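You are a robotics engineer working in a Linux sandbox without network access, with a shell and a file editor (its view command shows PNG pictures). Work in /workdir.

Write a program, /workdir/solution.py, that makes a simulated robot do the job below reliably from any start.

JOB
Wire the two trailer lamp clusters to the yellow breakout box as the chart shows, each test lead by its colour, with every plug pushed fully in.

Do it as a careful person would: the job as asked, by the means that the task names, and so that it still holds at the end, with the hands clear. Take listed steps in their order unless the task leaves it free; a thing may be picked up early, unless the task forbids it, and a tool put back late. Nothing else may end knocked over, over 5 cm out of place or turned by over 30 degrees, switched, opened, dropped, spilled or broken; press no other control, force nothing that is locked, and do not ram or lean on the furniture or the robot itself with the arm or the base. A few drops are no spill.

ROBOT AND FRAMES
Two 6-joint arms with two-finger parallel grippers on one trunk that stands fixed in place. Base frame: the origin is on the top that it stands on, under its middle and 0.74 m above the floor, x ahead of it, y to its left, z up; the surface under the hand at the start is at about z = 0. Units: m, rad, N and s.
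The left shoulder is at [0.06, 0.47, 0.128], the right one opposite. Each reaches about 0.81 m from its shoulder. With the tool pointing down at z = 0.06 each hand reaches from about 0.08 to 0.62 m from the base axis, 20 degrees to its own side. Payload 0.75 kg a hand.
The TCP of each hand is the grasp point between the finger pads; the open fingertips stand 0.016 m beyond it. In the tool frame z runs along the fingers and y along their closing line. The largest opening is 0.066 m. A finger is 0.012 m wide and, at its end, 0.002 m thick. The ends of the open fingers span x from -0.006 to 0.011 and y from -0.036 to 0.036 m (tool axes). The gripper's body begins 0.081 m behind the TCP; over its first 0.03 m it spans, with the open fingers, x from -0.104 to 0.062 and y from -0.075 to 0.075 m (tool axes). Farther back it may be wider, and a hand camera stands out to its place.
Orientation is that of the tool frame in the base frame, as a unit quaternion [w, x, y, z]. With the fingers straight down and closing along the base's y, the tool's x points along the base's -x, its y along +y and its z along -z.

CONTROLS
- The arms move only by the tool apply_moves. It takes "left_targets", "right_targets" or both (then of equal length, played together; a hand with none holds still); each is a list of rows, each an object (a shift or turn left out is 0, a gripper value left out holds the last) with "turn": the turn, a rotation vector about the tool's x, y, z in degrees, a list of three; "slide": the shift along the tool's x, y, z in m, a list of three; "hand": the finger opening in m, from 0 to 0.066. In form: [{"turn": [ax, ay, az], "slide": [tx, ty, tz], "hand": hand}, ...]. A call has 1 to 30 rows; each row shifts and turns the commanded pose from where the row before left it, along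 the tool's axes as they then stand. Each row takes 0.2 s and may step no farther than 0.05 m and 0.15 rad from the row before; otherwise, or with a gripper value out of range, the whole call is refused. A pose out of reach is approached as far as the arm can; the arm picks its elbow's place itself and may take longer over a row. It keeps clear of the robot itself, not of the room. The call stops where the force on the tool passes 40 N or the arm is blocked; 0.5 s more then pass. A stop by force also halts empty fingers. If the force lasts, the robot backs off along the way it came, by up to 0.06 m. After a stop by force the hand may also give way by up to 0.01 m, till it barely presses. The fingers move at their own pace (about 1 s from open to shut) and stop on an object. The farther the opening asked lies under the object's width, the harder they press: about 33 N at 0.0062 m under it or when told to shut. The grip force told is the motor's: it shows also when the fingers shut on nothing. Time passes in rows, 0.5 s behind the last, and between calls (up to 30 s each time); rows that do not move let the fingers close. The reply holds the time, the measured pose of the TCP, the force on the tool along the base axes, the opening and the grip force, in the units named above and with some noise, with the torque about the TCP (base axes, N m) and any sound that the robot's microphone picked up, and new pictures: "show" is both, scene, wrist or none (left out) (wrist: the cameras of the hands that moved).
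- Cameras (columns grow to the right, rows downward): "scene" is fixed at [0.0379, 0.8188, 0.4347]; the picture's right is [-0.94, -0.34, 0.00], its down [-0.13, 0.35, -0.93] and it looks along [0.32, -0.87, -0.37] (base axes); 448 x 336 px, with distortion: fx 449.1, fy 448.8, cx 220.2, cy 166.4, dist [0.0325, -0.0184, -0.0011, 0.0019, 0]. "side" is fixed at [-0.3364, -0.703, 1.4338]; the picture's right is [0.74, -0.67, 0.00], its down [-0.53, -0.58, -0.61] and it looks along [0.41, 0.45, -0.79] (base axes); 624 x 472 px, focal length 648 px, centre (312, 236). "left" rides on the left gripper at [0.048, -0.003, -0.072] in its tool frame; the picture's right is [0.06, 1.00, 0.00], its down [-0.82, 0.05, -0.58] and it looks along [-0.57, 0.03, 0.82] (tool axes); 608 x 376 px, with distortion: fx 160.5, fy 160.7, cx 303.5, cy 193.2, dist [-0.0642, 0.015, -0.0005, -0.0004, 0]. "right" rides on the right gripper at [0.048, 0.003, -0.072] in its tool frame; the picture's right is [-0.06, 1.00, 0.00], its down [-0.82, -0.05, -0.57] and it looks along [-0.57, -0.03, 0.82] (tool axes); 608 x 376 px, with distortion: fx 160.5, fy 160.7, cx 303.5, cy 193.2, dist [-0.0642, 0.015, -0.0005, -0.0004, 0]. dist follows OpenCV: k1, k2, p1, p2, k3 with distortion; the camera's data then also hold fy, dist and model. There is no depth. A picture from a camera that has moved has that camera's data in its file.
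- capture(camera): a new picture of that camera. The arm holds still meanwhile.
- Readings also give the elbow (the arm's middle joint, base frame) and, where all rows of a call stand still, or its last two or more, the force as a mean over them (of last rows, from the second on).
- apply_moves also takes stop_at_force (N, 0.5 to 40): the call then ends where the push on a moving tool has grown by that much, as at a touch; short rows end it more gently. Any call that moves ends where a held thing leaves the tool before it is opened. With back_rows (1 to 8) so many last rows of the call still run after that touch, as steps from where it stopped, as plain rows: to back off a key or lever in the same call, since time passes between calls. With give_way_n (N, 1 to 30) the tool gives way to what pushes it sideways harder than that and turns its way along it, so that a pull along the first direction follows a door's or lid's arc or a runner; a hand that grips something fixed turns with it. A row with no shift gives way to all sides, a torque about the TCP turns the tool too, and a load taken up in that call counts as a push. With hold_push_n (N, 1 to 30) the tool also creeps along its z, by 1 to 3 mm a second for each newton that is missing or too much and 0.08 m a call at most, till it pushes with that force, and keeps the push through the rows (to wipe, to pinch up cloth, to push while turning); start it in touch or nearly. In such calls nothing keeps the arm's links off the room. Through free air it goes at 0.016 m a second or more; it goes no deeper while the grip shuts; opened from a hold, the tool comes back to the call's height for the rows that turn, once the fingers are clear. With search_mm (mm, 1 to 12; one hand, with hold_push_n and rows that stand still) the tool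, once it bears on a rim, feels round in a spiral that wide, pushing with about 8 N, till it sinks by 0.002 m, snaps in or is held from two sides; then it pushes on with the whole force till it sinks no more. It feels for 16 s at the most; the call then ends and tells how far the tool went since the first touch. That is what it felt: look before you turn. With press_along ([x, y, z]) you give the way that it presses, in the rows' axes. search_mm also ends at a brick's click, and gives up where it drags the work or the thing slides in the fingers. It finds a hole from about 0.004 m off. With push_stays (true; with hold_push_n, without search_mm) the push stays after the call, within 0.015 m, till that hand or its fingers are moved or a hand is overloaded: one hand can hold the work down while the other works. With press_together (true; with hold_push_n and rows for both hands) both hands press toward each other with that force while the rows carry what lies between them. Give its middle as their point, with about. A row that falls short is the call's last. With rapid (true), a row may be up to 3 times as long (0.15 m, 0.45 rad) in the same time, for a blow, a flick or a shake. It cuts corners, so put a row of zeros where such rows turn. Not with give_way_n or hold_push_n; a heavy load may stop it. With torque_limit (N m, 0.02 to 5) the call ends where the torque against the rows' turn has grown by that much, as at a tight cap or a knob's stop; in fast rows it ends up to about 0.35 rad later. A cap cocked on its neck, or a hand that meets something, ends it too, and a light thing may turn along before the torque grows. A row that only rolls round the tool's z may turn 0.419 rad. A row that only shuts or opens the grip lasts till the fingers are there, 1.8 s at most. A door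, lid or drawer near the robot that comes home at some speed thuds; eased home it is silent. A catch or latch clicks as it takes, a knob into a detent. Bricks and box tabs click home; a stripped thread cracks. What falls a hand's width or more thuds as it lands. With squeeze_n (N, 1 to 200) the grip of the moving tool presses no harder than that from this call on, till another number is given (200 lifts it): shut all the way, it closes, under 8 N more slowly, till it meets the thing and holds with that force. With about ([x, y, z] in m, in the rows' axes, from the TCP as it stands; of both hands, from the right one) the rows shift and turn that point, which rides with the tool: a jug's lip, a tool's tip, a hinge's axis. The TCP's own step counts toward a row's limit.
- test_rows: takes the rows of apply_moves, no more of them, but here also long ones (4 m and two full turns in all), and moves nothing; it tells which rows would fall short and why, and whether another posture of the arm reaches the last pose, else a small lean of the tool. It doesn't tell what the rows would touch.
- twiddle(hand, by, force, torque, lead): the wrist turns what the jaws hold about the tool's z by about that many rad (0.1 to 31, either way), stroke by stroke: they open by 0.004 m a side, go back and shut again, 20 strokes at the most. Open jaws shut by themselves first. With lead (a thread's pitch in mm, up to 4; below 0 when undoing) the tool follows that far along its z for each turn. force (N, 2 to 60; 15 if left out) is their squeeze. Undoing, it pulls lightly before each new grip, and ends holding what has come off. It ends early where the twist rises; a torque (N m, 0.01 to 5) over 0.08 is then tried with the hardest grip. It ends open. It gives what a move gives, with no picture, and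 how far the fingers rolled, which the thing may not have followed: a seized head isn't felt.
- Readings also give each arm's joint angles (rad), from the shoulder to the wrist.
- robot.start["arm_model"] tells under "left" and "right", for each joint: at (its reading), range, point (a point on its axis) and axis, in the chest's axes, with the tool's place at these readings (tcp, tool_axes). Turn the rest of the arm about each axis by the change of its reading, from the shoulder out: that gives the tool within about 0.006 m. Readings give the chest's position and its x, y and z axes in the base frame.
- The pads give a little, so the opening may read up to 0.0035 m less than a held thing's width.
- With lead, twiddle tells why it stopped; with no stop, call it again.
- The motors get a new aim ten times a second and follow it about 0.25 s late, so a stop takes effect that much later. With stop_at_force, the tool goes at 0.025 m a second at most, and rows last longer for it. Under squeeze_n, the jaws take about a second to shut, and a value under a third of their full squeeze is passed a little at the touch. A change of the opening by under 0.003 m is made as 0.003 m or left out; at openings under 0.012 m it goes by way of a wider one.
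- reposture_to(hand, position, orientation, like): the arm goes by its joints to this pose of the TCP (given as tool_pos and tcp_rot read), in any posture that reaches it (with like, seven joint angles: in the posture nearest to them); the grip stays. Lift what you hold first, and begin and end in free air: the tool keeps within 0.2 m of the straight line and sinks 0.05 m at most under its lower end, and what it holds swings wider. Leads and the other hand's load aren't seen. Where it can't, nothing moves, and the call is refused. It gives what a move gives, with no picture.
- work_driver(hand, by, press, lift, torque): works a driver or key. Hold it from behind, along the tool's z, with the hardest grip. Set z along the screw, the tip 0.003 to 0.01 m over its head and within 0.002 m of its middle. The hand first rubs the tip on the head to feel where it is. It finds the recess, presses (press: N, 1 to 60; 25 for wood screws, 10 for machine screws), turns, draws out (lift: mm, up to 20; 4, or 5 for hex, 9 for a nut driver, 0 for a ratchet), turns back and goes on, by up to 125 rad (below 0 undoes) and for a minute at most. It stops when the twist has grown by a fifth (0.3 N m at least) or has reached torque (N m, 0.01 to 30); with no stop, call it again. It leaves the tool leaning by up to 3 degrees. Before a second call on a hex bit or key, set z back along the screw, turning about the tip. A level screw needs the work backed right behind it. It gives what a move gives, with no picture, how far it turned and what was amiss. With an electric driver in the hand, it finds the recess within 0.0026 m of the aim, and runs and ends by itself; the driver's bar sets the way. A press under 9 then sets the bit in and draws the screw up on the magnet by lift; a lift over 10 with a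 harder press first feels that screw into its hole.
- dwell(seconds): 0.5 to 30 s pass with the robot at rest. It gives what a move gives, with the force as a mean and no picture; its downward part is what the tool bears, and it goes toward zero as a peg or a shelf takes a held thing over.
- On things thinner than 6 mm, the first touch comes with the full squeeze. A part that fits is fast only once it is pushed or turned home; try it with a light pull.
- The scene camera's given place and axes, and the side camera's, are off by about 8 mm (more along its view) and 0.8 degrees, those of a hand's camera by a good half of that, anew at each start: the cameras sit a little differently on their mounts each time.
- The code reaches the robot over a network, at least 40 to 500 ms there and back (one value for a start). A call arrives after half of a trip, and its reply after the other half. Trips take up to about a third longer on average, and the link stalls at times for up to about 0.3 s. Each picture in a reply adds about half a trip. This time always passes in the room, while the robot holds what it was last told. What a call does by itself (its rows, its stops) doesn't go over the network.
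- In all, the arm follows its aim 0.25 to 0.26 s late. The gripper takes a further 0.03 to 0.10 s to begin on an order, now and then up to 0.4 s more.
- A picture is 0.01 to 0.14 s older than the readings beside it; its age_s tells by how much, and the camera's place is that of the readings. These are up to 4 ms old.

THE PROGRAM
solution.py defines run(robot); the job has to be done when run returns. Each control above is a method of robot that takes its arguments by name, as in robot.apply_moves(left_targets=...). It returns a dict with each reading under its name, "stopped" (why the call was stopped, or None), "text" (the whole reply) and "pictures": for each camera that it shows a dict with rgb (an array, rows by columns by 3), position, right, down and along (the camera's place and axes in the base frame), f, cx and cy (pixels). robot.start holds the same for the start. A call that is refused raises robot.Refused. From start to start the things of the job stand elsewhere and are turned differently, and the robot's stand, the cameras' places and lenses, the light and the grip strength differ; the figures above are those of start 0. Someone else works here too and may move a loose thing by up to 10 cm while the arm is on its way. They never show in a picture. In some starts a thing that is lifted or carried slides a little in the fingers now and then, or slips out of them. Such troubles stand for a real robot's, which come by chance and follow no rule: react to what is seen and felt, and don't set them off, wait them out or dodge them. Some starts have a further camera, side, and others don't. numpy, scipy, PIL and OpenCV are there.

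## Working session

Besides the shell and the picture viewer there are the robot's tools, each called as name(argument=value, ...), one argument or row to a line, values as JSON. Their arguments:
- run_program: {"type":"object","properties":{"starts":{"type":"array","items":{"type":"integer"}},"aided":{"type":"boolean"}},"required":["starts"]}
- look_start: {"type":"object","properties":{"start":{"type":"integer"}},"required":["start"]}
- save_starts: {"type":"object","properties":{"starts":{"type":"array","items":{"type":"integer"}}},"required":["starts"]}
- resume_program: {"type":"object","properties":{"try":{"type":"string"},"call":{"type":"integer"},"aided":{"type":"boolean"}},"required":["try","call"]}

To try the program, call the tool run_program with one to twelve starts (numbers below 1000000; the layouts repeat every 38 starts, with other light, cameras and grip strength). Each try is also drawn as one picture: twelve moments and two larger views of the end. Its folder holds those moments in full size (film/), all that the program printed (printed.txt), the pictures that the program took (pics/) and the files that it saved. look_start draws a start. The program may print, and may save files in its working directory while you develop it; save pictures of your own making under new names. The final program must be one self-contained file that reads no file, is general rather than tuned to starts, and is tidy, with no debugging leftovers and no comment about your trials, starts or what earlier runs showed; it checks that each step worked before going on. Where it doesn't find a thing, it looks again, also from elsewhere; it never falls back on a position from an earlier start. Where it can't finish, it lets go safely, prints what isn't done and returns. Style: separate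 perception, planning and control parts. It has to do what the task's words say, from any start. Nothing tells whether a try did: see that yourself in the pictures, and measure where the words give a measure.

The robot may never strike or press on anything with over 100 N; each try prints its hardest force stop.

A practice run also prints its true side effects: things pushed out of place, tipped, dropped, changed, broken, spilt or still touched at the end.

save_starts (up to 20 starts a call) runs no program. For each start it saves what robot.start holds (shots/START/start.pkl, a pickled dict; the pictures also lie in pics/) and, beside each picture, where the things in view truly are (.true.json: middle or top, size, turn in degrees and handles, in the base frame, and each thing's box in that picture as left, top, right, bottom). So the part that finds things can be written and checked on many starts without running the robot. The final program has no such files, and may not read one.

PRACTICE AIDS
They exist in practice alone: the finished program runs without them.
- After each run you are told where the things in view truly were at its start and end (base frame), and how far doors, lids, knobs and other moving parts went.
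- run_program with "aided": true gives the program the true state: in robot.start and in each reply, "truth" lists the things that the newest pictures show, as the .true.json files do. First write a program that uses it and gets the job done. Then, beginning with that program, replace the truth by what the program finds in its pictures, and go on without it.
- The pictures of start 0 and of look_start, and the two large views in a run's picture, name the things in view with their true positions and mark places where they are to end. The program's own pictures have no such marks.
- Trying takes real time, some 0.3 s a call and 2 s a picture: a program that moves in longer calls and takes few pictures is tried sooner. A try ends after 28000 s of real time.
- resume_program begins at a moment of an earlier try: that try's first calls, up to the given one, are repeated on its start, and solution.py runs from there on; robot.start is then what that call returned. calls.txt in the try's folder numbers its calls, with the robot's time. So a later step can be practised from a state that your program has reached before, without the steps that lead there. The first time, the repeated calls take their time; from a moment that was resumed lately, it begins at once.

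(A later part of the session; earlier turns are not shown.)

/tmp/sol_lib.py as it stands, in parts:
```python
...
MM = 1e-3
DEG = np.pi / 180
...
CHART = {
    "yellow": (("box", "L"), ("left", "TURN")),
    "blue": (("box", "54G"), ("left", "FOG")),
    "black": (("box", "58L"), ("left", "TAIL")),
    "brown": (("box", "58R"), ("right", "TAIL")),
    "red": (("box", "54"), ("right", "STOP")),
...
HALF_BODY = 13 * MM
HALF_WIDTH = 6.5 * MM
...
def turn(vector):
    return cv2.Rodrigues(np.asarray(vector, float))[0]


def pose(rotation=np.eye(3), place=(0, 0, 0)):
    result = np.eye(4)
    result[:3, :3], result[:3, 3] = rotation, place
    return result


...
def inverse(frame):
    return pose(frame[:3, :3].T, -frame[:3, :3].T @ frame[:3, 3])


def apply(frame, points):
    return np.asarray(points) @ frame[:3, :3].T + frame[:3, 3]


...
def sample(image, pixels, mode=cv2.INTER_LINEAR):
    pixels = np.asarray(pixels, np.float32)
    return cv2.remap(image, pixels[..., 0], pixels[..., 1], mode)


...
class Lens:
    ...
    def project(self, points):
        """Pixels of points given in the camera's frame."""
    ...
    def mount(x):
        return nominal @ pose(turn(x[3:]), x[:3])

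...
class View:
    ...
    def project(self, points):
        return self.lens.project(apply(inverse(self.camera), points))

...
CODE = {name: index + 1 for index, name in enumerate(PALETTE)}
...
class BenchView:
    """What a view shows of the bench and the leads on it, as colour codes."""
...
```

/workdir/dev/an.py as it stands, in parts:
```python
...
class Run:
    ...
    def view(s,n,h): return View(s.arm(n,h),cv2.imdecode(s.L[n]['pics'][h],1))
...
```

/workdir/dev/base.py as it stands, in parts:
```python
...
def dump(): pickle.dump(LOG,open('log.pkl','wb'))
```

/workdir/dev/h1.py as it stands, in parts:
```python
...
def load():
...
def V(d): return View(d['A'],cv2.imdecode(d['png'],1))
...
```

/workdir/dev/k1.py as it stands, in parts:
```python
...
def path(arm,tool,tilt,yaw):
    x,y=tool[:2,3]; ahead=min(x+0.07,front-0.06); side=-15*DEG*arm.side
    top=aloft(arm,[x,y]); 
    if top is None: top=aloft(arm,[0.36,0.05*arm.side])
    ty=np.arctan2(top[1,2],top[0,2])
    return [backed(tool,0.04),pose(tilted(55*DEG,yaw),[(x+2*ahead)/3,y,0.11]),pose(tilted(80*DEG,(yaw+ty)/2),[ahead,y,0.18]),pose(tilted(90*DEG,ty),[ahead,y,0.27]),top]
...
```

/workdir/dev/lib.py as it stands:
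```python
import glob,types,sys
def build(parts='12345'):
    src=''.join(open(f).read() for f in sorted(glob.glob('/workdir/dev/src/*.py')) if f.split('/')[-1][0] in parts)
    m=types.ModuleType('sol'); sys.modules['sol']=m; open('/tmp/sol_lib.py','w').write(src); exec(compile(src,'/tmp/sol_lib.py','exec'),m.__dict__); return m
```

```bash
cd /workdir/dev; cat src/8_job.py
```

```text
# ======================================================================================
# The work: looking
# ======================================================================================

CLEAR_HEIGHT = 0.095

# Views of the bench: distance before the box, lean of the fingers (degrees), distance of each hand from the middle, height.
BENCH_VIEWS = ((0.125, 30, 0.125, 0.2), (0.17, 8, 0.17, 0.2), (0.24, 0, 0.22, 0.2), (0.14, 15, 0.27, 0.19),
               (0.13, 15, 0.11, 0.16), (0.29, -5, 0.13, 0.2))

# Low views of the units that show the arms' errors as they are in a grip: distance before the box, to the left, lean, yaw.
SLANT_VIEWS = ((0.16, -0.07, 45, -80), (0.115, 0, 30, -55), (0.17, 0, 40, 0), (0.115, 0, 10, 55), (0.16, 0.07, 45, 80))


def note(*words):
    pass


def raised(arm):
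    """The tool's pose drawn back along its fingers till it clears the plugs and cords."""
    tool = arm.tool
    return backed(tool, max(0.0, CLEAR_HEIGHT - tool[2, 3]) / max(0.5, -tool[2, 2]))


def parked(arm):
    return pose(tilted(5 * DEG), [0.24, 0.02 + 0.41 * arm.side, 0.26])


def facing(unit, left, back=0.085, roll=0.0):
    """The tool's pose for a close look at a unit's face, at a distance to the left of its middle."""
    return unit.frame @ pose(turn([-roll, 0, 0]) @ tilted(45 * DEG), [-back, left, 0.115])


class Lookout:
    """Takes the hands' cameras where they have to look, and keeps the scene up to date."""

    def __init__(self, rig, scene):
        self.rig, self.scene, self.arms = rig, scene, rig.arms

    def look_from(self, goals):
        self.rig.move({arm: [raised(arm), goal] for arm, goal in zip(self.arms, goals)}, opening=WIDE_OPEN, look=True)
        return [arm.view for arm in self.arms]

    def recover(self):
        """Ties the command of each arm that was stopped to a known pose again."""
        for arm in self.arms:
            if arm.adrift:
                self.rig.move({arm: [raised(arm)]})
                self.rig.anchor(arm, moved(arm.tool, [0, 0, 0.04]))

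    def calibrate_cameras(self):
        """Finds where the cameras sit on the hands, from how they see the fingers."""
        for arm in self.arms:
            self.rig.anchor(arm, pose(tilted(0), [0.24, 0.24 * arm.side, 0.22]))
        fits = {arm: [] for arm in self.arms}
        for x, y in ((0.22, 0.225), (0.2, 0.17), (0.25, 0.2)):
            shots = {arm: [] for arm in self.arms}
            for opening in (WIDE_OPEN, NARROW_OPEN):
                self.rig.move({arm: [pose(tilted(-25 * DEG), [x, 0.025 + y * arm.side, 0.12])] for arm in self.arms}, opening=opening)
                self.rig.drive({arm: [] for arm in self.arms}, look=True)
                for arm in self.arms:
                    shots[arm].append((arm.opening, arm.view.rgb))
            for arm in self.arms:
                fits[arm].append(fit_mount(arm.lens, arm.mount, shots[arm]))
                note("mount", arm.name, fits[arm][-1][1])
            best = {arm: max(fits[arm], key=lambda fit: fit[1]) for arm in self.arms}
            if all(agreement > 0.8 for _, agreement in best.values()):
                break
        for arm in self.arms:
            arm.mount = best[arm][0]

    def first_sightings(self, x, y):
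        """Looks for the units anywhere ahead. Returns the views and what they show."""
        units, sightings = self.scene.units, []
        views = self.look_from([pose(tilted(45 * DEG), [x, y + 0.13 * arm.side, 0.15]) for arm in self.arms])
        for view in views:
            for unit in (units["box"], units[view.arm.name]):
                _, in_camera = search_face(view, unit, rolls=(-6, -3, 0, 3, 6), rise=40)
                seen = sight_marks(view, unit, in_camera, 8, least=0.6)
                note("search", view.arm.name, unit.name, len(seen), (view.camera @ in_camera)[:3, 3])
                if len(seen) >= 4:
                    unit.frame = flat(*(view.camera @ in_camera)[:2, 3])
                    sightings += seen
        if {s.unit.name for s in sightings} != set(units) or len({id(s.view) for s in sightings}) < 2:
            raise Mishap("a unit is not in view")
        return views, sightings

    def close_views(self):
        """Close views of all sockets."""
        left, box, right = (self.scene.units[name] for name in ("left", "box", "right"))
        return self.look_from([facing(left, 0), facing(box, -0.08)]) + self.look_from([facing(box, 0.05), facing(right, 0)])

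    def slant_views(self):
        """Views of the units from as many of the slant poses as the arms can take."""
        x, y = self.scene.units["box"].frame[:2, 3]
        views = []
        for back, left, tilt, yaw in SLANT_VIEWS:
            goals = [pose(tilted(tilt * DEG, yaw * DEG), [x - back, y + left + 0.15 * arm.side, 0.1]) for arm in self.arms]
            try:
                views += self.look_from([goal if arm.model.reaches(goal) else parked(arm) for arm, goal in zip(self.arms, goals)])
            except Mishap as mishap:
                note("MISHAP", mishap)
                self.recover()
        return views

    def survey_from(self, x, y):
        """Finds the units, and from them the errors of the arms' readings. Returns whether all sightings fit together."""
        for arm in self.arms:
            arm.model.errors = 0 * arm.model.errors
        views, first = self.first_sightings(x, y)
        calibrate(first)
        for more, reach in ((self.close_views, 12), (self.slant_views, 12), (list, 4)):
            views += more()
            sightings = [s for view, unit in product(views, self.scene.units.values())
                         for s in sight_marks(view, unit, inverse(view.camera) @ unit.frame, reach)]
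            calibrate(sightings or first)
        misfits = np.array([np.linalg.norm(s.view.project(apply(s.unit.frame, s.point)) - s.pixel) for s in sightings])
        note("calibrated", len(sightings), np.sum(misfits < 1), [(*u.frame[:2, 3], heading(u.frame) / DEG) for u in self.scene.units.values()])
        return np.sum(misfits < 1) > max(50, 0.85 * len(misfits))

    def survey(self):
        for x, y in ((0.29, 0.035), (0.26, 0.09), (0.26, -0.02), (0.31, 0.05), (0.24, 0.035)):
            with suppress(Mishap):
                self.recover()
                if self.survey_from(x, y):
                    return
        raise Mishap("the box and the lamp clusters were not found")

    def follow_units(self, views):
        """Checks that the units still stand where they did, and looks for those that don't."""
        scene = self.scene
        for unit in scene.units.values():
            counts = [track_unit(view, unit, unit.frame, 10, [0.004, 0.004, 0.002, 0.03], scene.seated)[1] for view in views]
            if sum(counts) >= 2:
                continue
            middle = scene.units["box"].frame[:3, 3]
            for back in (0.2, 0.16):
                goals = [pose(tilted(45 * DEG), [middle[0] - back, middle[1] + 0.13 * arm.side, 0.16]) for arm in self.arms]
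                found = (find_moved_unit(view, unit, scene.seated) for view in self.look_from(goals))
                frame = next((frame for frame in found if frame is not None), None)
                note("refind", unit.name, counts, None if frame is None else (frame - unit.frame)[:2, 3] / MM)
                if frame is not None:
                    unit.frame = flat(*frame[:2, 3], heading(frame))
                    break

    def find_plugs(self):
        """Looks at the bench from more and more places, till all loose plugs are seen well."""
        scene = self.scene
        scene.benches, found = [], []
        for index, (back, tilt, spread, height) in enumerate(BENCH_VIEWS):
            x, y = scene.units["box"].frame[:2, 3]
            views = self.look_from([pose(tilted(tilt * DEG), [x - back, y + spread * arm.side, height]) for arm in self.arms])
            if index == 0:
                self.follow_units(views)
            for view in views:
                bench = BenchView(view, scene.obstacles(3 * MM))
                scene.benches.append(bench)
                found += [plug for colour in CHART if scene.open_sockets(colour) for plug in bench.plugs(colour)]
            scene.take_in(found)
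            if index > 0 and sum(plug.score > 0.62 for plug in scene.plugs) + len(scene.seated) == len(COLOUR_OF):
                break
        note("plugs", index + 1, [(p.colour[:3], *np.round(p.place * 100), round(heading(p.frame) / DEG), p.score) for p in scene.plugs])

    def check_sockets(self):
        """Reopens each socket whose ring is in plain view, for no plug is in it."""
        scene = self.scene
        self.follow_units(self.close_views())
        for view, unit in product(self.close_views(), scene.units.values()):
            frame, agreed = track_unit(view, unit, unit.frame, 10, [0.006, 0.006, 0.002, 0.05], scene.seated)
            marks = [s.mark for s in sight_marks(view, unit, inverse(view.camera) @ frame, 3, least=0.69)] if agreed >= 2 else []
            note("EMPTY" if any(kind == "ring" and (unit.name, label) in scene.seated for kind, label in marks) else "full", unit.name, agreed)
            scene.seated -= {(unit.name, label) for kind, label in marks if kind == "ring"}


# ======================================================================================
# The work: handling a plug
# ======================================================================================

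# The openings between which the fingers stop on a plug's body alone, and on its strain relief or cord.
BODY_WIDTHS, CORD_WIDTHS = (10 * MM, 13.3 * MM), (1.2 * MM, 7 * MM)

# Seconds in which a dangling lead's swing dies down.
SWING_TIME = 12

# Where the pin is aimed, left of and above the socket's middle, at each try.
AIMS = np.array([(0, -0.8), (0, -2.3), (-1.8, -0.8), (1.8, -0.8), (0, 1.2)]) * MM

# Turning the pin breaks its friction, so that it creeps in under less force than would slide a unit along the bench.
FIRST_FORCE, SAFE_FORCE, MOST_FORCE = 5, 9, 17
MOST_STROKES = 90


class Handling:
    """Carries out one step."""

    def __init__(self, rig, planner, step):
        self.rig, self.planner, self.scene, self.step = rig, planner, planner.scene, replace(step)
        self.arm, self.colour, self.holding = step.arm, step.plug.colour, False

    def perform(self):
        """A plug that could only be taken by its cord, or did not get to its goal, is laid down again."""
        snagged = False
        try:
            self.step.grip = self.planner.clear_grip(self.step, self.hover())
            self.pick()
            if self.step.lift_clear:
                self.lift_clear()
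            if self.step.spot is not None:
                self.lay(self.step.spot, self.rig.carry)
            elif not self.step.grip.back:
                self.seat()
        except Snag:
            snagged = True
            raise
        finally:
            self.finish(snagged)

    def finish(self, snagged):
        """Leaves the hand empty and clear."""
        try:
            if self.holding and self.arm.opening > CORD_WIDTHS[0]:
                self.put_down(snagged)
        finally:
            if self.arm.opening < NARROW_OPEN - 4 * MM:
                self.rig.set_opening(self.arm, NARROW_OPEN)
            self.rig.carry(self.arm, [raised(self.arm)])

    def put_down(self, snagged):
        """Lays the plug on a free spot near where it came from or, if a cord doesn't let it get there, right at that place."""
        step = self.step
        found = None if snagged else self.planner.free_spot(step, step.plug.place[1])
        note("aside", found and (found[0], found[1][:2, 3]))
        if found:
            with suppress(Mishap):
                self.lay(found[1], self.rig.carry)
        if self.holding:
            origin = step.plug.frame @ flat(-0.01, 0, step.grip.twist - step.grip.shut.twist)
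            self.lay(origin, lambda arm, goals: self.rig.move({arm: goals}), run_up=0.02)

    def hover(self):
        """Goes to just over the plug and finds it anew from there. Returns what is seen of the bench."""
        arm, step = self.arm, self.step
        goals = {other: [parked(other)] for other in self.rig.arms if other is not arm}
        for _ in range(4):
            above = backed(step.grip.on(step.plug.frame), HOVER)
            self.rig.move({**goals, arm: [backed(above, 0.03), above]}, look=True)
            bench = BenchView(arm.view, self.scene.obstacles(3 * MM))
            seen = bench.find_again(step.plug)
            note("hover", seen and (seen.score, (seen.place - step.plug.place) / MM, wrap(heading(seen.frame) - heading(step.plug.frame)) / DEG))
            if seen is None or not self.planner.can_grip(arm, seen.frame, step.grip, 0.8 * LEAST_SLACK):
                break
            gap, step.plug, goals = difference(seen.frame, step.plug.frame), seen, {}
            if np.linalg.norm(gap[:3]) < 12 * MM and abs(gap[5]) < 12 * DEG:
                return bench
        raise Mishap(f"the {self.colour} plug was not where it could be gripped")

    def pick(self):
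        """Comes down with the fingers together, so that no other cord gets between them, and opens them just over the bench."""
        arm, rig, plug, grip = self.arm, self.rig, self.step.plug, self.step.grip
        tool = moved(grip.on(plug.frame), [0, 0, 0 if grip.back else len(self.scene.failed_grips(plug)) % 2 * 2 * MM])
        heel, upward = apply(tool, FINGER_HEEL), tool[:3, 2] / tool[2, 2]
        rig.move({arm: [backed(tool, HOVER - 5 * MM)]}, opening=2 * MM)
        rig.move({arm: [backed(tool, 0.043)]})
        rig.steer(arm, FINGER_HEEL, [heel + rise * MM * upward for rise in (22, 14)])
        rig.set_opening(arm, grip.opening)
        rig.steer(arm, FINGER_HEEL, [heel + rise * MM * upward for rise in (6, 0)])
        short = apply(arm.tool, FINGER_HEEL) - heel
        note("down", grip.back / MM, short / MM)
        rig.drive({arm: [moved(arm.command, [0, 0, max(short[2], 0) + MM])]})
        rig.set_opening(arm, 0.0)
        note("grip", arm.opening / MM)
        if CORD_WIDTHS[0] < arm.opening < CORD_WIDTHS[1]:
            self.step.grip = replace(grip, back=grip.back or 20 * MM)
        elif not BODY_WIDTHS[0] < arm.opening < BODY_WIDTHS[1]:
            raise Mishap(f"the grip on the {self.colour} plug is not clean")
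        self.holding = True

    def lift_clear(self):
        """Draws the lead straight up, out from under the cords that lie on it, and lands its other plug pin first.

        Carried off sideways, it would hook those cords."""
        arm, rig = self.arm, self.rig
        way, last = way_aloft(arm, self.scene.front), over_landing(arm, self.step.mate)
        rig.carry(arm, way if way[-1][2, 3] > HANGING else way + [last])
        note("aloft", arm.tool[:3, 3], difference(arm.command, arm.reading) / MM, arm.force)
        rig.glide(arm, last)
        rig.rest(SWING_TIME)
        rig.glide(arm, moved(last, [0, 0, HANGING - ALOFT]))
        note("touch", arm.tool[:3, 3])
        rig.glide(arm, moved(last, [PAID_OUT - HANGING, 0, PAID_OUT - ALOFT]))
        note("landed", arm.tool[:3, 3])
        self.scene.topmost = self.colour

    def arc_to(self, goal):
        """Poses that lift the plug and take it to a goal, high enough that its cord sweeps no other lead along."""
        start = raised(self.arm)
        gap = difference(goal, start)
        top = moved(start, gap[:3] / 2, gap[3:] / 2)
        top[2, 3] = np.clip(0.07 + 0.45 * np.linalg.norm(gap[:2]), top[2, 3], 0.17)
        return [start, top, goal]

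    def lay(self, spot, move, run_up=0.08):
        """Lays the plug down going forward, so that its cord trails straight behind it; backward if it hangs by its cord."""
        arm, grip = self.arm, self.step.grip
        tool = moved(grip.shut.on(spot), [0, 0, 2 * MM])
        slope = np.array([0, 0, 0.06]) - (-0.015 if grip.back > 20 * MM else run_up) * spot[:3, 0]
        move(arm, self.arc_to(moved(tool, slope)) + [moved(tool, 0.4 * slope)])
        self.rig.steer(arm, np.zeros(3), [tool[:3, 3] + share * slope for share in (0.15, 0)])
        self.rig.set_opening(arm, NARROW_OPEN)
        self.holding = False

    def check_hold(self, unit, left):
        """Looks at the plug against the bench before its socket. Returns its pose in the tool's frame."""
        arm, held = self.arm, inverse(self.step.grip.shut.on(np.eye(4)))
        for aside in (0, 0.03):
            self.rig.carry(arm, self.arc_to(unit.frame @ pose(tilted(5 * DEG), [-0.14, left + aside * arm.side, 0.1])), look=True)
            shift = measure_hold(arm.view, self.colour, held)
            note("hold", arm.opening / MM, None if shift is None else shift / MM)
            if shift is not None and arm.opening > BODY_WIDTHS[0] and abs(shift[0]) < 7 * MM and abs(shift[1] + MM) < 5 * MM:
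                return held @ pose(place=[shift[0], 0, shift[1]])
        raise Mishap(f"the {self.colour} plug is not held well")

    def sight_unit(self, unit, left):
        """The pose of the socket's unit as this arm sees it from close by."""
        arm = self.arm
        for aside, back in ((0, 0.085), (0.025, 0.1), (-0.025, 0.1)):
            self.rig.carry(arm, [facing(unit, left + aside * arm.side, back, self.step.rolls[0])], look=True)
            frame, agreed = track_unit(arm.view, unit, unit.frame, 10, [0.006, 0.006, 0.002, 0.03], self.scene.seated)
            note("locate", agreed, (frame - unit.frame)[:3, 3] / MM, (heading(frame) - heading(unit.frame)) / DEG)
            if agreed >= (2 if aside else 3):
                unit.frame = flat(*frame[:2, 3], heading(frame))
                return frame
        raise Mishap(f"the {unit.name} unit was not where it had been")

    def aim(self, unit, frame, held, offset):
        """Steers the pin's tip to the socket's mouth, with a last look past the plug on the way. Returns where the mouth is."""
        arm, rig, tip = self.arm, self.rig, apply(held, PIN_TIP)
        socket, way = unit.sockets[self.step.socket[1]], frame[:3, 0]
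        touching = rolled(frame @ pose(place=socket - PIN_TIP), self.step.rolls[0]) @ inverse(held)
        rig.carry(arm, [moved(touching, [0, 0, 8 * MM] - back * way) for back in (0.062, 0.042)])
        rig.steer(arm, tip, [apply(frame, socket) - back * MM * way for back in (31, 23)], touching[:3, :3], look=True)
        half = np.array([HALF_BODY, HALF_WIDTH, HALF_WIDTH]) + 0.5 * MM
        arm.view.hide(arm.view.clear, arm.tool @ held, -half, half)
        found, agreed = track_unit(arm.view, unit, frame, 5, [0.001, 0.003, 0.003, 0.002], self.scene.seated)
        note("near", agreed, (found - frame)[:3, 3] / MM, (apply(arm.tool, tip) - apply(frame, socket)) / MM)
        mouth = apply(found, socket + [0, *offset])
        rig.steer(arm, tip, [mouth - back * MM * way for back in (15, 9)])
        for back in (5, 4, 3.3, 2.6):
            rig.steer(arm, tip, [mouth - back * MM * way])
            error = apply(arm.tool, tip) - mouth
            if np.linalg.norm(np.cross(error, way)) < 0.7 * MM:
                break
        note("aim", back, error / MM, difference(arm.tool, touching)[3:] / DEG)
        rig.steer(arm, tip, [mouth + MM * way])
        return mouth

    def wriggle_in(self, push, start):
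        """Rolls the plug to and fro, with just the force that keeps it creeping in, till it snaps home or gets nowhere."""
        stroke = self.step.rolls[1] - self.step.rolls[0]
        force, depths = FIRST_FORCE, []
        push.press(3, 0.0)
        push.press(force, 0.0)
        self.trace = [f"{start / MM:.1f}"]  # note
        for index in range(MOST_STROKES):
            depths.append(start + push.advance)
            self.trace.append(f"{force:.0f}:{depths[-1] / MM:.1f}" if index % 2 == 0 else "")  # note
            if SEATED_SOUND in self.rig.heard:
                return
            if index >= 2 and index % 2 == 0:
                missed = index >= 4 and depths[-1] < min(1 + index / 2, 5) * MM
                if missed or depths[-1] > PIN + 15 * MM or index >= 12 and depths[-1] - depths[-13] < 0.6 * MM:
                    return
                gain = depths[-1] - depths[-3]
                force += 1 if gain < 0.8 * MM else -1 if gain > 2 * MM else 0
                force = np.clip(force, FIRST_FORCE, MOST_FORCE if depths[-1] < PIN + 3 * MM else SAFE_FORCE)
            push.press(force, (index + 1) % 2 * stroke)

    def wriggle_out(self, push, start):
        stroke = self.step.rolls[1] - self.step.rolls[0]
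        for index in range(MOST_STROKES // 2):
            if start + push.advance < 3 * MM:
                break
            push.press(-min(FIRST_FORCE + index / 2, MOST_FORCE), stroke - push.roll)

    def push_home(self, tip, direction, mouth):
        """Pushes the plug in till it snaps home. If it doesn't, draws it out again and returns False."""
        push = Push(self.rig, self.arm, tip, direction)
        start = (push.start - mouth) @ direction
        self.rig.heard.discard(SEATED_SOUND)
        with suppress(Mishap):
            self.wriggle_in(push, start)
        note("push", " ".join(w for w in getattr(self, "trace", []) if w), f"{(start + push.advance) / MM:.1f}", "SNAP" if "snap" in self.rig.heard else "MISS")
        if SEATED_SOUND not in self.rig.heard:
            self.wriggle_out(push, start)
            return False
        self.holding = False
        self.scene.seated.add(self.step.socket)
        push.press(0, push.roll)
        return True

    def seat(self):
        unit = self.scene.units[self.step.socket[0]]
        left = unit.sockets[self.step.socket[1]][1]
        for offset in AIMS:
            held = self.check_hold(unit, left)
            frame = self.sight_unit(unit, left)
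            if self.push_home(apply(held, PIN_TIP), frame[:3, 0], self.aim(unit, frame, held, offset)):
                return
            self.rig.carry(self.arm, [moved(self.arm.tool, [0, 0, 5 * MM] - 0.035 * frame[:3, 0])])
        raise Mishap(f"the {self.colour} plug did not go into its socket")


# ======================================================================================
# The work: the whole job
# ======================================================================================

MOST_STEPS = 50


class Job:
    def __init__(self, robot):
        self.rig = Rig(robot)
        self.arms = self.rig.arms
        self.scene = Scene([arm.model.shoulder for arm in self.arms])
        self.planner, self.lookout = Planner(self.scene, self.arms), Lookout(self.rig, self.scene)

    @property
    def done(self):
        return len(self.scene.seated) == len(COLOUR_OF)

    def next_plug(self):
        """Moves one plug. Returns False if there is none that can be moved."""
        self.lookout.find_plugs()
        step = self.planner.next_step()
        if step is None:
            return False
        note("STEP", step.plug.colour, step.arm.name, step.socket, step.plug.place, heading(step.plug.frame) / DEG, (step.grip.tilt / DEG, step.grip.twist / DEG, step.grip.back), step.rolls / DEG if step.spot is None else ("to", step.spot[:2, 3]), step.cost, self.scene.clutter(step.plug), step.lift_clear and step.mate[:2, 3])
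        try:
            Handling(self.rig, self.planner, step).perform()
        except Mishap:
            self.scene.failures.append(step)
            raise
        self.scene.failures = [failure for failure in self.scene.failures if failure.plug.colour != step.plug.colour]
        return True

    def wire(self):
        idle = 0
        for _ in range(MOST_STEPS):
            try:
                self.lookout.recover()
                if self.done or PULLED_SOUND in self.rig.heard:
                    self.lookout.check_sockets()
                    self.rig.heard.clear()
                if self.done or idle == 2:
                    return
                idle = 0 if self.next_plug() else idle + 1
            except Mishap as mishap:
                note("MISHAP", mishap)
                print(f"Trying anew: {mishap}.")

    def work(self):
        try:
            self.lookout.calibrate_cameras()
            self.lookout.survey()
            self.wire()
            self.rig.move({arm: [raised(arm), parked(arm)] for arm in self.arms}, opening=WIDE_OPEN)
        except Mishap as mishap:
            print(f"Stopped: {mishap}.")
        for socket, colour in COLOUR_OF.items():
            if socket not in self.scene.seated:
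                print(f"Not done: no {colour} plug is seated in {socket[1]} of the {socket[0]} unit.")


def run(robot):
    Job(robot).work()
```

```bash
cd /workdir/dev; cat h1.py; cat an.py | head -120; cat b20.py; cat hooks.py
```

```text
from b2 import *
import copy
def load():
    D=pickle.load(open('holds.pkl','rb'))
    for d in D:
        a=Arm.__new__(Arm); a.__dict__=dict(d['arm']); a.lens=Lens.__new__(Lens); a.lens.__dict__=d['arm']['lens']; a.model=ArmModel.__new__(ArmModel); a.model.__dict__=d['arm']['model']; d['A']=a
        d['t']=None
        if d['true'] is not None:
            nom=d['tool']@d['held']; f=d['true']
            if f[:3,0]@nom[:3,0]<0.5: continue
            c=apply(inverse(nom),f[:3,3])/MM; p=(np.arcsin(f[2,0])-np.arcsin(nom[2,0]))/DEG
            d['t']=np.array([c[0],c[2],p])
    return D
def V(d): return View(d['A'],cv2.imdecode(d['png'],1))
def crop(d,z=4):
    v=V(d); c=v.lens.project(apply(inverse(v.arm.mount),d['held'][:3,3])).astype(int)
    return cv2.resize(v.rgb[c[1]-42:c[1]+36,c[0]-22:c[0]+22][::-1,::-1],None,fx=z,fy=z,interpolation=cv2.INTER_CUBIC)
if __name__=='__main__':
    D=load(); T=np.array([d['t'] for d in D if d['t'] is not None]); print(len(T),np.percentile(T,[2,10,25,50,75,90,98],axis=0).T)
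    o=[]
    for col in ('black','yellow','brown','blue'):
        ds=sorted([d for d in D if d['colour']==col and d['t'] is not None],key=lambda d:d['t'][2])
        for q in (0.0,0.04,0.3,0.5,0.7,0.9,0.96,1):
            d=ds[int(q*(len(ds)-1))]; o.append(tag(crop(d),'%.0f %.0f p%.0f'%tuple(d['t'])))
    save('a',grid(o,8))
from common import *
import lib,types,sys
S=lib.build('1234567'); from sol import *
np.set_printoptions(precision=1,suppress=True,linewidth=200)
class Run:
    def __init__(s,name):
        s.L,s.N=pickle.load(open(f'/workdir/runs/{name}/log2.pkl','rb')); s.st=s.L[0]['reply']; s.A={h:Arm(s.st,h) for h in('left','right')}
    def arm(s,n,h):
        a=s.A[h]; e=s.L[n]; a.update(e['reply']); a.mount,a.model.errors=e['cal'][h]; a.command=e['cmd'][h]; return a
    def view(s,n,h): return View(s.arm(n,h),cv2.imdecode(s.L[n]['pics'][h],1))
    def rgb(s,n,h): return cv2.imdecode(s.L[n]['pics'][h],1)[::-1,::-1].copy()
    def scene(s,n):
        sc=Scene([a.model.shoulder for a in s.A.values()]); sc.seated=s.L[n]['seated']
        for k,u in sc.units.items(): u.frame=s.L[n]['units'][k]
        return sc
    def truth(s,n,name): return [t for t in s.L[n]['reply'].get('truth',[]) if t['name']==name]
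    def step(s,n): return [x[2] for x in s.N if x[0]<=n and x[2][0]=='STEP'][-1]
    def notes(s,k): return [x for x in s.N if x[2][0]==k]
def rv(A,B): return Rotation.from_matrix(A[:3,:3]@B[:3,:3].T).as_rotvec()/DEG
def tag(im,t): cv2.putText(im,str(t),(5,18),0,0.6,(255,0,255),2); return im
def show(R,items,cols=2,box=None,z=1):
    o=[]
    for n,h in items:
        im=R.rgb(n,h)
        if box: im=im[box[1]:box[3],box[0]:box[2]]
        o.append(tag(cv2.resize(im,None,fx=z,fy=z,interpolation=cv2.INTER_CUBIC),f'{n}{h[0]}'))
    save('a',grid(o,cols))
from b2 import *
import glob
# hold estimate vs true pitch, and outcome of each push
for name in sorted(os.path.basename(p) for a in sys.argv[1:] for p in glob.glob(f'/workdir/runs/{a}*')):
    try: R=Run(name)
    except Exception: continue
    hold=None; s=''
    for n,t,w in R.N:
        if w[0]=='hold': hold=(n,w)
        if w[0]=='aim': na=n
        if w[0]=='push':
            st=R.step(n); f=heldtruth(R,na,st[1],st[2]); p=np.nan if f is None else np.arcsin(f[2,0])/DEG
            if w[-1]!='SNAP' or abs(p)>3.5 or abs(hold[1][2][0])>3: s+=' [%d %s %s h%.1f,%.1f p%.0f %s]'%(hold[0],st[1][:3],st[3][1],*hold[1][2],p,w[-1][0])
    print(name[4:],s)


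# ---- dev hooks
import pickle as _pk, time as _time
_LOG=[]; _NOTES=[]; _N=[0]; _JOB=[None]; _T=[0]
def _fmt(w):
    if isinstance(w,(float,np.floating)): return '%.3g'%w
    if isinstance(w,(np.ndarray,list,tuple)): return '('+','.join(_fmt(x) for x in w)+')'
    return str(w)
def note(*words):
    _NOTES.append((_N[0],_T[0],[str(w) if isinstance(w,Exception) else w for w in words])); open('notes.txt','a').write('%d t%.0f '%(_N[0],_T[0])+' '.join(_fmt(w) for w in words)+'\n')
    if words[0] in('landed',) and _SHOTS: _JOB[0].rig.robot.capture(camera='scene')
_SHOTS=True
class _Spy:
    def __init__(s,r): s._r=r; s.start=r.start; s.Refused=r.Refused; _LOG.append(dict(name='start',reply=r.start))
    def __getattr__(s,name):
        def call(**kw):
            r=getattr(s._r,name)(**kw); _N[0]+=1; _T[0]=r.get('time_s',_T[0])
            e=dict(name=name,n=_N[0],kw={k:v for k,v in kw.items() if not k.endswith('targets')},reply={k:v for k,v in r.items() if k!='pictures'})
            e['pics']={c:cv2.imencode('.png',p['rgb'])[1] for c,p in r.get('pictures',{}).items()}
            j=_JOB[0]
            if j: e['cmd']={a.name:a.command.copy() for a in j.arms}; e['units']={n:u.frame for n,u in j.scene.units.items()}; e['seated']=set(j.scene.seated); e['cal']={a.name:(a.mount,a.model.errors) for a in j.arms}
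            _LOG.append(e)
            if r.get('heard') and 'snap' not in str(r['heard']): note('HEARD',r['heard'])
            if r.get('stopped'): note('STOPPED',r['stopped'])
            return r
        return call
_init=Job.__init__
def _init2(s,robot): _init(s,robot); _JOB[0]=s
Job.__init__=_init2
_run=run
def run(robot):
    t=_time.process_time()
    try: _run(_Spy(robot))
    finally:
        _pk.dump((_LOG,_NOTES),open('log2.pkl','wb'))
        c=lambda k:sum(n[2][0]==k for n in _NOTES)
        print('seated',len(_JOB[0].scene.seated),'steps',c('STEP'),'pushes',c('push'),'mishaps',c('MISHAP'),'calls',_N[0],'t',_T[0],'cpu %.0f'%(_time.process_time()-t))
def restore(robot,name,n):
    L,N=_pk.load(open(f'/workdir/runs/{name}/log2.pkl','rb')); e=[x for x in L if x.get('n')==n][0]; now=robot.start; robot.start=L[0].get('first',L[0]['reply'])
    if not robot.start['pictures']: robot.start=_pk.load(open('/workdir/runs/015_start2/log2.pkl','rb'))[0][0]['reply']
    job=Job(robot); _N[0]=n; _LOG[0]['first']=robot.start
    for a in job.arms: a.update(now); a.mount,a.model.errors=e['cal'][a.name]; a.command=e['cmd'][a.name]
    for k,u in job.scene.units.items(): u.frame=e['units'][k]
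    job.scene.seated=set(e['seated']); return job
def truth(*names): return [(t['name'][:3],np.round(np.array(t['centre'])*1e3).tolist(),t['yaw'],t['tilt']) for t in _LOG[-1]['reply'].get('truth',[]) if t['name'].split()[0] in names and t['name'].endswith('plug') and t['centre'][2]>0.02]
```

```bash
cd /workdir/dev; python h1.py; python b20.py 038 037
```

```text
481 [[ -9.9  -4.6  -2.7  -0.3   2.6   5.   10.8]
 [ -6.   -3.3  -1.8  -0.5   0.8   2.2   4.2]
 [-14.5  -3.1   0.3   1.    1.5   4.4  19. ]]
start12 
start13  [176 bla TAIL h-0.4,1.5 p6 S] [229 bla 58L h1.4,-1.6 p0 M] [373 yel L h0.0,-0.6 p1 M] [479 blu FOG h4.4,0.2 p1 M] [504 blu FOG h4.3,0.4 p1 S] [683 gre R h-6.2,1.7 pnan M] [705 gre R h-6.2,1.7 pnan M] [729 gre R h-6.2,1.7 pnan M] [754 gre R h-5.6,1.1 pnan M] [803 gre R h-0.6,-2.0 pnan M]
start15  [391 yel TURN h-5.0,1.5 p5 S] [446 yel L h-1.0,1.4 p4 S] [783 blu 54G h-0.7,-2.2 p0 M]
start17  [336 yel L h-4.2,-1.1 p5 S] [401 yel TURN h6.6,0.5 p0 S] [477 bla TAIL h6.2,-3.3 p1 S] [771 red 54 h3.2,-0.7 p3 M]
start19  [57 bro 58R h0.0,-0.0 p1 M] [82 bro 58R h-0.2,0.2 p1 M] [107 bro 58R h-0.2,0.2 p1 M] [132 bro 58R h0.0,-0.0 p1 M] [278 bla TAIL h3.6,1.1 p1 M] [308 bla TAIL h3.9,0.9 p0 S]
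start22  [171 bla 58L h5.0,-0.3 p1 S] [295 yel TURN h-5.2,-1.0 p2 S]
start3  [125 gre R h-2.2,2.7 pnan M] [148 gre R h-3.2,3.6 pnan M] [173 gre R h-3.5,3.9 pnan M] [196 gre R h-3.5,3.9 pnan M] [321 bla 58L h-0.4,0.4 p2 M] [401 bla TAIL h-2.0,1.8 p4 S] [487 yel TURN h-4.6,0.2 p3 S] [678 blu 54G h-2.6,1.0 p5 M] [702 blu 54G h-4.2,1.2 p6 S] [1007 bro TAIL h2.4,-2.8 p-4 S]
start16  [107 bro 58R h4.7,-1.7 p-5 S] [186 bla TAIL h-4.9,1.5 p10 M] [207 bla TAIL h-4.8,1.4 p9 M] [228 bla TAIL h-4.4,1.1 p8 M] [248 bla TAIL h-4.0,0.7 p7 M] [269 bla TAIL h-5.3,1.6 p10 M] [315 bla TAIL h-4.8,3.0 p17 M] [340 bla TAIL h-3.6,1.3 p12 M] [361 bla TAIL h-3.7,0.9 p12 M] [382 bla TAIL h-4.7,0.8 p15 M] [403 bla TAIL h-4.2,-0.1 p12 M] [449 bla TAIL h-4.8,-1.0 p-51 M] [524 bla TAIL h-1.8,-0.6 p-14 M] [546 bla TAIL h-0.4,-0.1 p-9 M] [571 bla TAIL h-0.5,-0.2 p-10 M] [594 bla TAIL h-0.6,-0.2 p-9 M] [619 bla TAIL h-0.5,-0.2 p-10 M] [822 bla 58L h4.1,1.0 p0 M] [870 bla 58L h0.5,-0.9 p0 M] [960 yel TURN h-3.2,-1.5 p1 S] [1066 blu FOG h0.9,-0.9 p4 S] [1119 blu 54G h3.2,-0.6 p0 S] [1241 gre R h-4.0,0.4 pnan S] [1384 red 54 h3.9,-2.7 p-1 S]
start18  [126 yel L h-2.5,0.6 p1 M] [152 yel L h-2.7,0.7 p1 M] [500 red 54 h-1.0,-0.7 p1 M] [648 bro 58R h-3.8,2.2 p5 S]
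start23  [186 bla TAIL h3.2,0.2 p0 S] [239 bla 58L h-1.9,0.2 p2 M] [347 yel TURN h-5.2,-0.8 p1 S] [495 yel L h3.2,-0.4 p-2 S] [901 red 54 h1.6,0.9 p1 M]
start24  [55 yel TURN h-4.3,3.5 p4 S] [436 red 54 h-0.4,0.7 p4 S] [597 bro 58R h1.7,-1.0 p1 M] [809 bla TAIL h-1.8,2.1 p6 S]
start29  [271 bla TAIL h4.9,-2.3 p-3 S] [494 blu FOG h4.1,-1.9 p1 S] [545 blu 54G h0.8,0.0 p2 M] [570 blu 54G h0.6,0.2 p2 M] [884 red 54 h5.2,-0.5 p0 S]
start30  [415 red 54 h-2.2,0.1 p5 S] [537 bro 58R h5.6,-0.4 p0 S] [663 bla TAIL h-0.9,0.7 p4 S]
start31  [409 blu FOG h0.1,-0.2 p1 M] [430 blu FOG h0.4,-1.2 p4 M] [454 blu FOG h0.7,-1.4 p5 S] [500 blu 54G h-0.5,-0.1 p23 M] [525 blu 54G h-0.5,-0.1 p23 M] [550 blu 54G h-0.5,-0.1 p24 M] [572 blu 54G h-0.3,-0.1 p24 M] [623 blu 54G h0.2,-1.4 p1 M]
start35  [58 bro TAIL h6.9,-0.1 p1 S] [104 bro 58R h-1.4,-0.3 p-9 M] [129 bro 58R h-1.4,-0.3 p-9 M] [151 bro 58R h-1.4,-0.3 p-9 M] [173 bro 58R h-1.2,-0.3 p-9 M] [196 bro 58R h-1.7,-0.4 p-9 M] [284 bro 58R h-3.7,-1.2 p-15 M] [309 bro 58R h-4.3,-1.4 p-14 M] [335 bro 58R h-3.7,-1.2 p-14 M] [359 bro 58R h-6.7,-2.0 p-14 M] [384 bro 58R h-5.5,-1.7 p-15 M] [608 bro 58R h-3.9,-1.3 p-14 M] [631 bro 58R h-4.4,-1.4 p-14 M] [656 bro 58R h-3.4,-1.1 p-15 M] [678 bro 58R h-3.4,-1.1 p-15 M] [700 bro 58R h-3.2,-1.1 p-15 M] [759 bro 58R h-2.2,-0.7 p-7 M] [784 bro 58R h-2.2,-0.7 p-7 M] [806 bro 58R h-2.2,-0.7 p-7 M] [830 bro 58R h-2.2,-0.7 p-7 M] [853 bro 58R h-2.2,-0.7 p-7 S] [925 bla TAIL h1.4,-1.1 p1 M] [1545 red 54 h3.5,-0.8 p0 S]
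start36  [145 bro TAIL h5.3,1.4 p-21 M] [271 bro TAIL h-5.3,-1.2 p-14 M] [295 bro TAIL h-5.3,-1.2 p-14 M] [317 bro TAIL h-5.5,-1.2 p-15 M] [340 bro TAIL h-5.6,-1.2 p-17 M] [572 bro TAIL h-2.1,-0.5 p-10 S] [912 blu FOG h2.8,1.6 p7 M] [935 blu FOG h3.1,0.8 p4 M] [958 blu FOG h1.9,1.4 p5 M] [984 blu FOG h1.3,1.8 p5 M] [1007 blu FOG h-0.0,2.8 p7 S] [1084 blu 54G h0.2,-0.8 p1 M] [1458 red STOP h6.7,-1.7 p-5 M] [1488 red STOP h1.7,0.4 p-5 M] [1513 red STOP h6.8,-2.0 p-4 M] [1545 red STOP h6.3,-2.0 p-4 S] [1588 red 54 h-0.4,-0.9 p1 M] [1613 red 54 h0.0,-2.2 p0 M]
start37  [57 bro 58R h-1.0,0.1 p1 M] [82 bro 58R h-1.0,0.1 p5 S] [337 yel TURN h-4.1,-0.2 p4 S] [386 yel L h-3.7,0.7 p0 S] [457 blu FOG h5.8,1.1 p1 S] [506 blu 54G h-3.5,0.6 p1 S]
```

View /workdir/view/a.png

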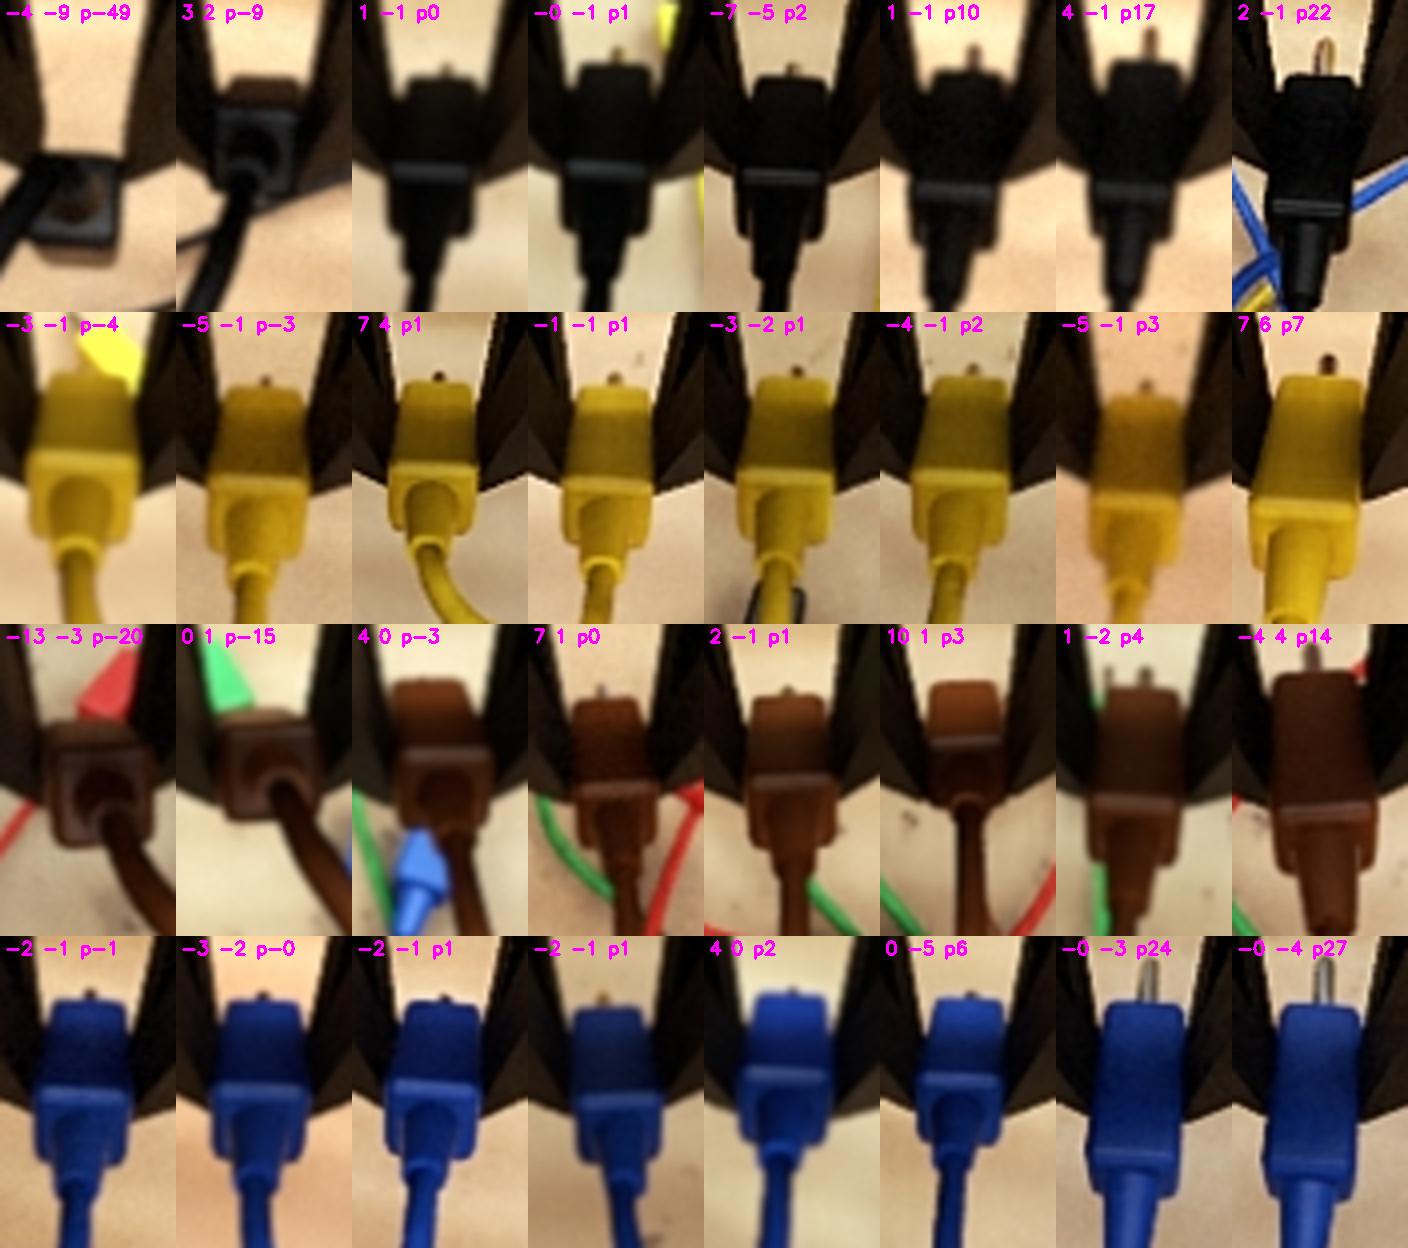

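```bash
cd /workdir/dev; cat > h2.py <<'EOF'
from h1 import *
def across_edge(view, held, corner, strips):
    edge = apply(held, corner)
    ray = (edge - view.arm.mount[:3, 3]) * [1, 0, 1]
    outward = np.sign(corner[2]) * np.cross(ray, held[:3, 1]) / np.linalg.norm(ray)
    points = edge + EDGE_STEPS[:, None] * outward + np.array(strips)[:, None, None] * MM * held[:3, 1]
    return outward, view.lens.project(apply(inverse(view.arm.mount), points))
EDGE_STEPS = np.arange(-10, 10.01, 0.1) * MM
def outline_step(image, mask, pixels):
    own = sample(mask, pixels, cv2.INTER_NEAREST).mean(0)
    share = np.convolve(own, np.ones(25) / 25)
    drop = share[:len(own)] - share[24:]
    index = 25 + np.argmax(drop[25:-25])
    if drop[index] < 0.5:
        return None
    profile = sample(image, pixels).mean(0)
    for _ in range(2):
        window = profile[max(index - 18, 0):index + 19]
        inside, outside = window[:6].mean(0), window[-6:].mean(0)
        share = np.clip((window - outside) @ (inside - outside) / (np.sum((inside - outside) ** 2) + 1), 0, 1)
        index = min(max(index - 18, 0) + round(share.sum() - 0.5), len(EDGE_STEPS) - 1)
    return index
def ridge_step(image, mask, pixels, dbg=None):
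    own = sample(mask, pixels, cv2.INTER_NEAREST).mean(0)
    light = np.log(sample(image, pixels).mean((0, 2)) + 8)
    ridge = 1.3*light[12:-12] - light[24:] - 0.3*light[:-24]
    ridge = np.minimum(ridge, 4*(light[12:-12] - light[:-24])+0.05)
    inside = np.convolve(own, np.ones(25) / 25, "valid") > 0.6
    index = np.argmax(ridge * inside)
    if dbg is not None: dbg.append((light,own,ridge,index))
    return 12 + index if ridge[index] * inside[index] > 0.08 else None
def measure(view, colour, held, dbg=None, mask=None):
    half = np.array([HALF_BODY, 0, HALF_WIDTH]) - [0.2 * MM, 0, 0.2 * MM]
    edges = ((half, (-2.5, -1.2, 0, 1.2, 2.5), outline_step, 0.15), (-half, (-5.2, -4.6, 4.6, 5.2), outline_step, 0.4),
             (half * [-1, 1, 1] - RO*np.array([-1,0,1])*MM, (-4, -3, -2, -1, 0, 1, 2, 3, 4), ridge_step, 0.2))
    x = np.zeros(3); used=[]
    for _ in range(3):
        guess = held @ pose(turn([0, -x[2], 0]), [x[0], 0, x[1]])
        rows, values = list(np.diag([1 / 6, 1 / 2, 1 / (1000 * 12 * DEG)])), [0.0, 0.0, 0.0]; used=[]
        for corner, strips, find, spread in edges:
            outward, pixels = across_edge(view, guess, corner, strips)
            index = find(view.image, mask, pixels)
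            used.append(index is not None)
            if index is not None:
                swing = guess[:3, :3] @ [-corner[2], 0, corner[0]]
                rows.append(outward @ np.c_[held[:3, [0, 2]], swing] / spread)
                values.append(EDGE_STEPS[index] / spread + rows[-1] @ x)
        x = np.linalg.lstsq(np.array(rows), np.array(values), rcond=None)[0]
    return x/[MM,MM,DEG], used
RO=0.2
if __name__=='__main__':
    D=load()
    if not os.path.exists('masks.pkl'):
        M=[]
        for d in D:
            m=(BenchView(V(d), []).all_codes == CODE[d['colour']]).astype(np.uint8); M.append(cv2.imencode('.png',cv2.morphologyEx(m, cv2.MORPH_CLOSE, np.ones((7, 1))))[1])
        pickle.dump(M,open('masks.pkl','wb'))
    M=pickle.load(open('masks.pkl','rb')); out=[]
    for d,m in zip(D,M):
        x,u=measure(V(d),d['colour'],d['held'],mask=cv2.imdecode(m,0)); d['x'],d['u']=x,u; out.append((x,u))
    pickle.dump(out,open('h2.pkl','wb'))
    for col in CHART:
        ds=[d for d in D if d['colour']==col]; print(col,len(ds),np.mean([d['u'] for d in ds],0).round(2).tolist(),end=' ')
        ds=[d for d in ds if d['t'] is not None and all(d['u'])]
        if ds: print(np.percentile([d['x'][2]-d['t'][2] for d in ds],[0,2,10,50,90,98,100]))
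        else: print(np.percentile([d['x'][2] for d in D if d['colour']==col],[0,2,10,50,90,98,100]))
    for d in sorted([d for d in D if d['t'] is not None and (abs(d['t'][2])>8 or abs(d['x'][2]-d['t'][2])>4)],key=lambda d:d['t'][2]): print(d['colour'][:3],'%.0f:%.0f'%(d['t'][2],d['x'][2]),''.join('01'[int(u)] for u in d['u']),end=' | ')
EOF
time python h2.py
```

```text
yellow 100 [0.98, 0.96, 0.98] [-2.   1.4  2.   2.9  4.4  4.9 16.6]
blue 124 [0.98, 0.98, 0.98] [-2.6 -2.6  1.   2.   2.7  3.4  4.1]
black 135 [0.99, 0.93, 1.0] [-2.  -0.9 -0.2  1.5  2.7  6.3 20.7]
brown 157 [0.97, 0.81, 0.96] [0.7 1.  1.2 1.9 2.6 2.9 5. ]
red 97 [1.0, 0.99, 1.0] [1.1 1.2 1.6 2.3 3.  3.2 3.4]
green 116 [0.97, 0.89, 0.99] [-11.6  -6.2  -1.5   3.2  12.5  15.3  21.7]
bla -49:31 011 | bla -49:34 011 | bro -20:-18 101 | bro -20:7 001 | bro -15:-3 101 | bro -15:-1 101 | bro -15:8 100 | bro -15:-1 101 | bro -15:-1 101 | bro -15:-2 101 | bro -14:-3 101 | bro -14:6 101 | bro -14:6 101 | bro -14:-1 101 | bro -14:6 101 | bro -14:0 101 | bro -14:6 101 | bro -14:-1 101 | bro -14:-5 101 | bla -14:7 111 | bro -14:-5 101 | bro -14:-4 101 | bro -11:26 001 | bro -11:-9 111 | bro -10:-8 111 | bro -9:-8 111 | bla -9:-8 101 | bla -9:-8 111 | bla -9:-8 101 | bla -9:-8 101 | bro -9:-7 111 | bro -9:-7 111 | bro -9:-7 111 | bro -8:-7 111 | bro -8:-7 111 | bro -7:-2 111 | yel -4:12 111 | yel -0:4 101 | yel -0:4 111 | yel -0:5 111 | yel 0:4 111 | yel 0:4 111 | bla 0:-5 101 | yel 0:5 111 | yel 0:5 111 | bla 1:8 111 | yel 1:5 111 | bla 1:5 111 | yel 1:5 111 | yel 1:6 111 | yel 1:5 111 | bla 1:6 111 | bla 7:13 111 | bla 8:8 111 | bla 9:9 111 | bla 10:10 111 | bla 10:10 111 | bla 11:11 111 | bla 12:11 111 | bla 12:12 111 | bro 14:15 111 | bro 14:16 111 | bla 15:15 111 | bla 15:14 111 | blu 16:20 111 | blu 16:19 111 |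 bla 17:16 111 | bla 19:18 111 | bla 19:18 111 | bla 19:19 111 | bla 20:16 101 | bla 22:21 111 | blu 23:22 111 | blu 24:21 111 | blu 25:22 111 | blu 25:22 111 | blu 26:24 111 | blu 27:24 111 | 
real	1m58.697s
user	1m40.395s
sys	0m11.166s
```

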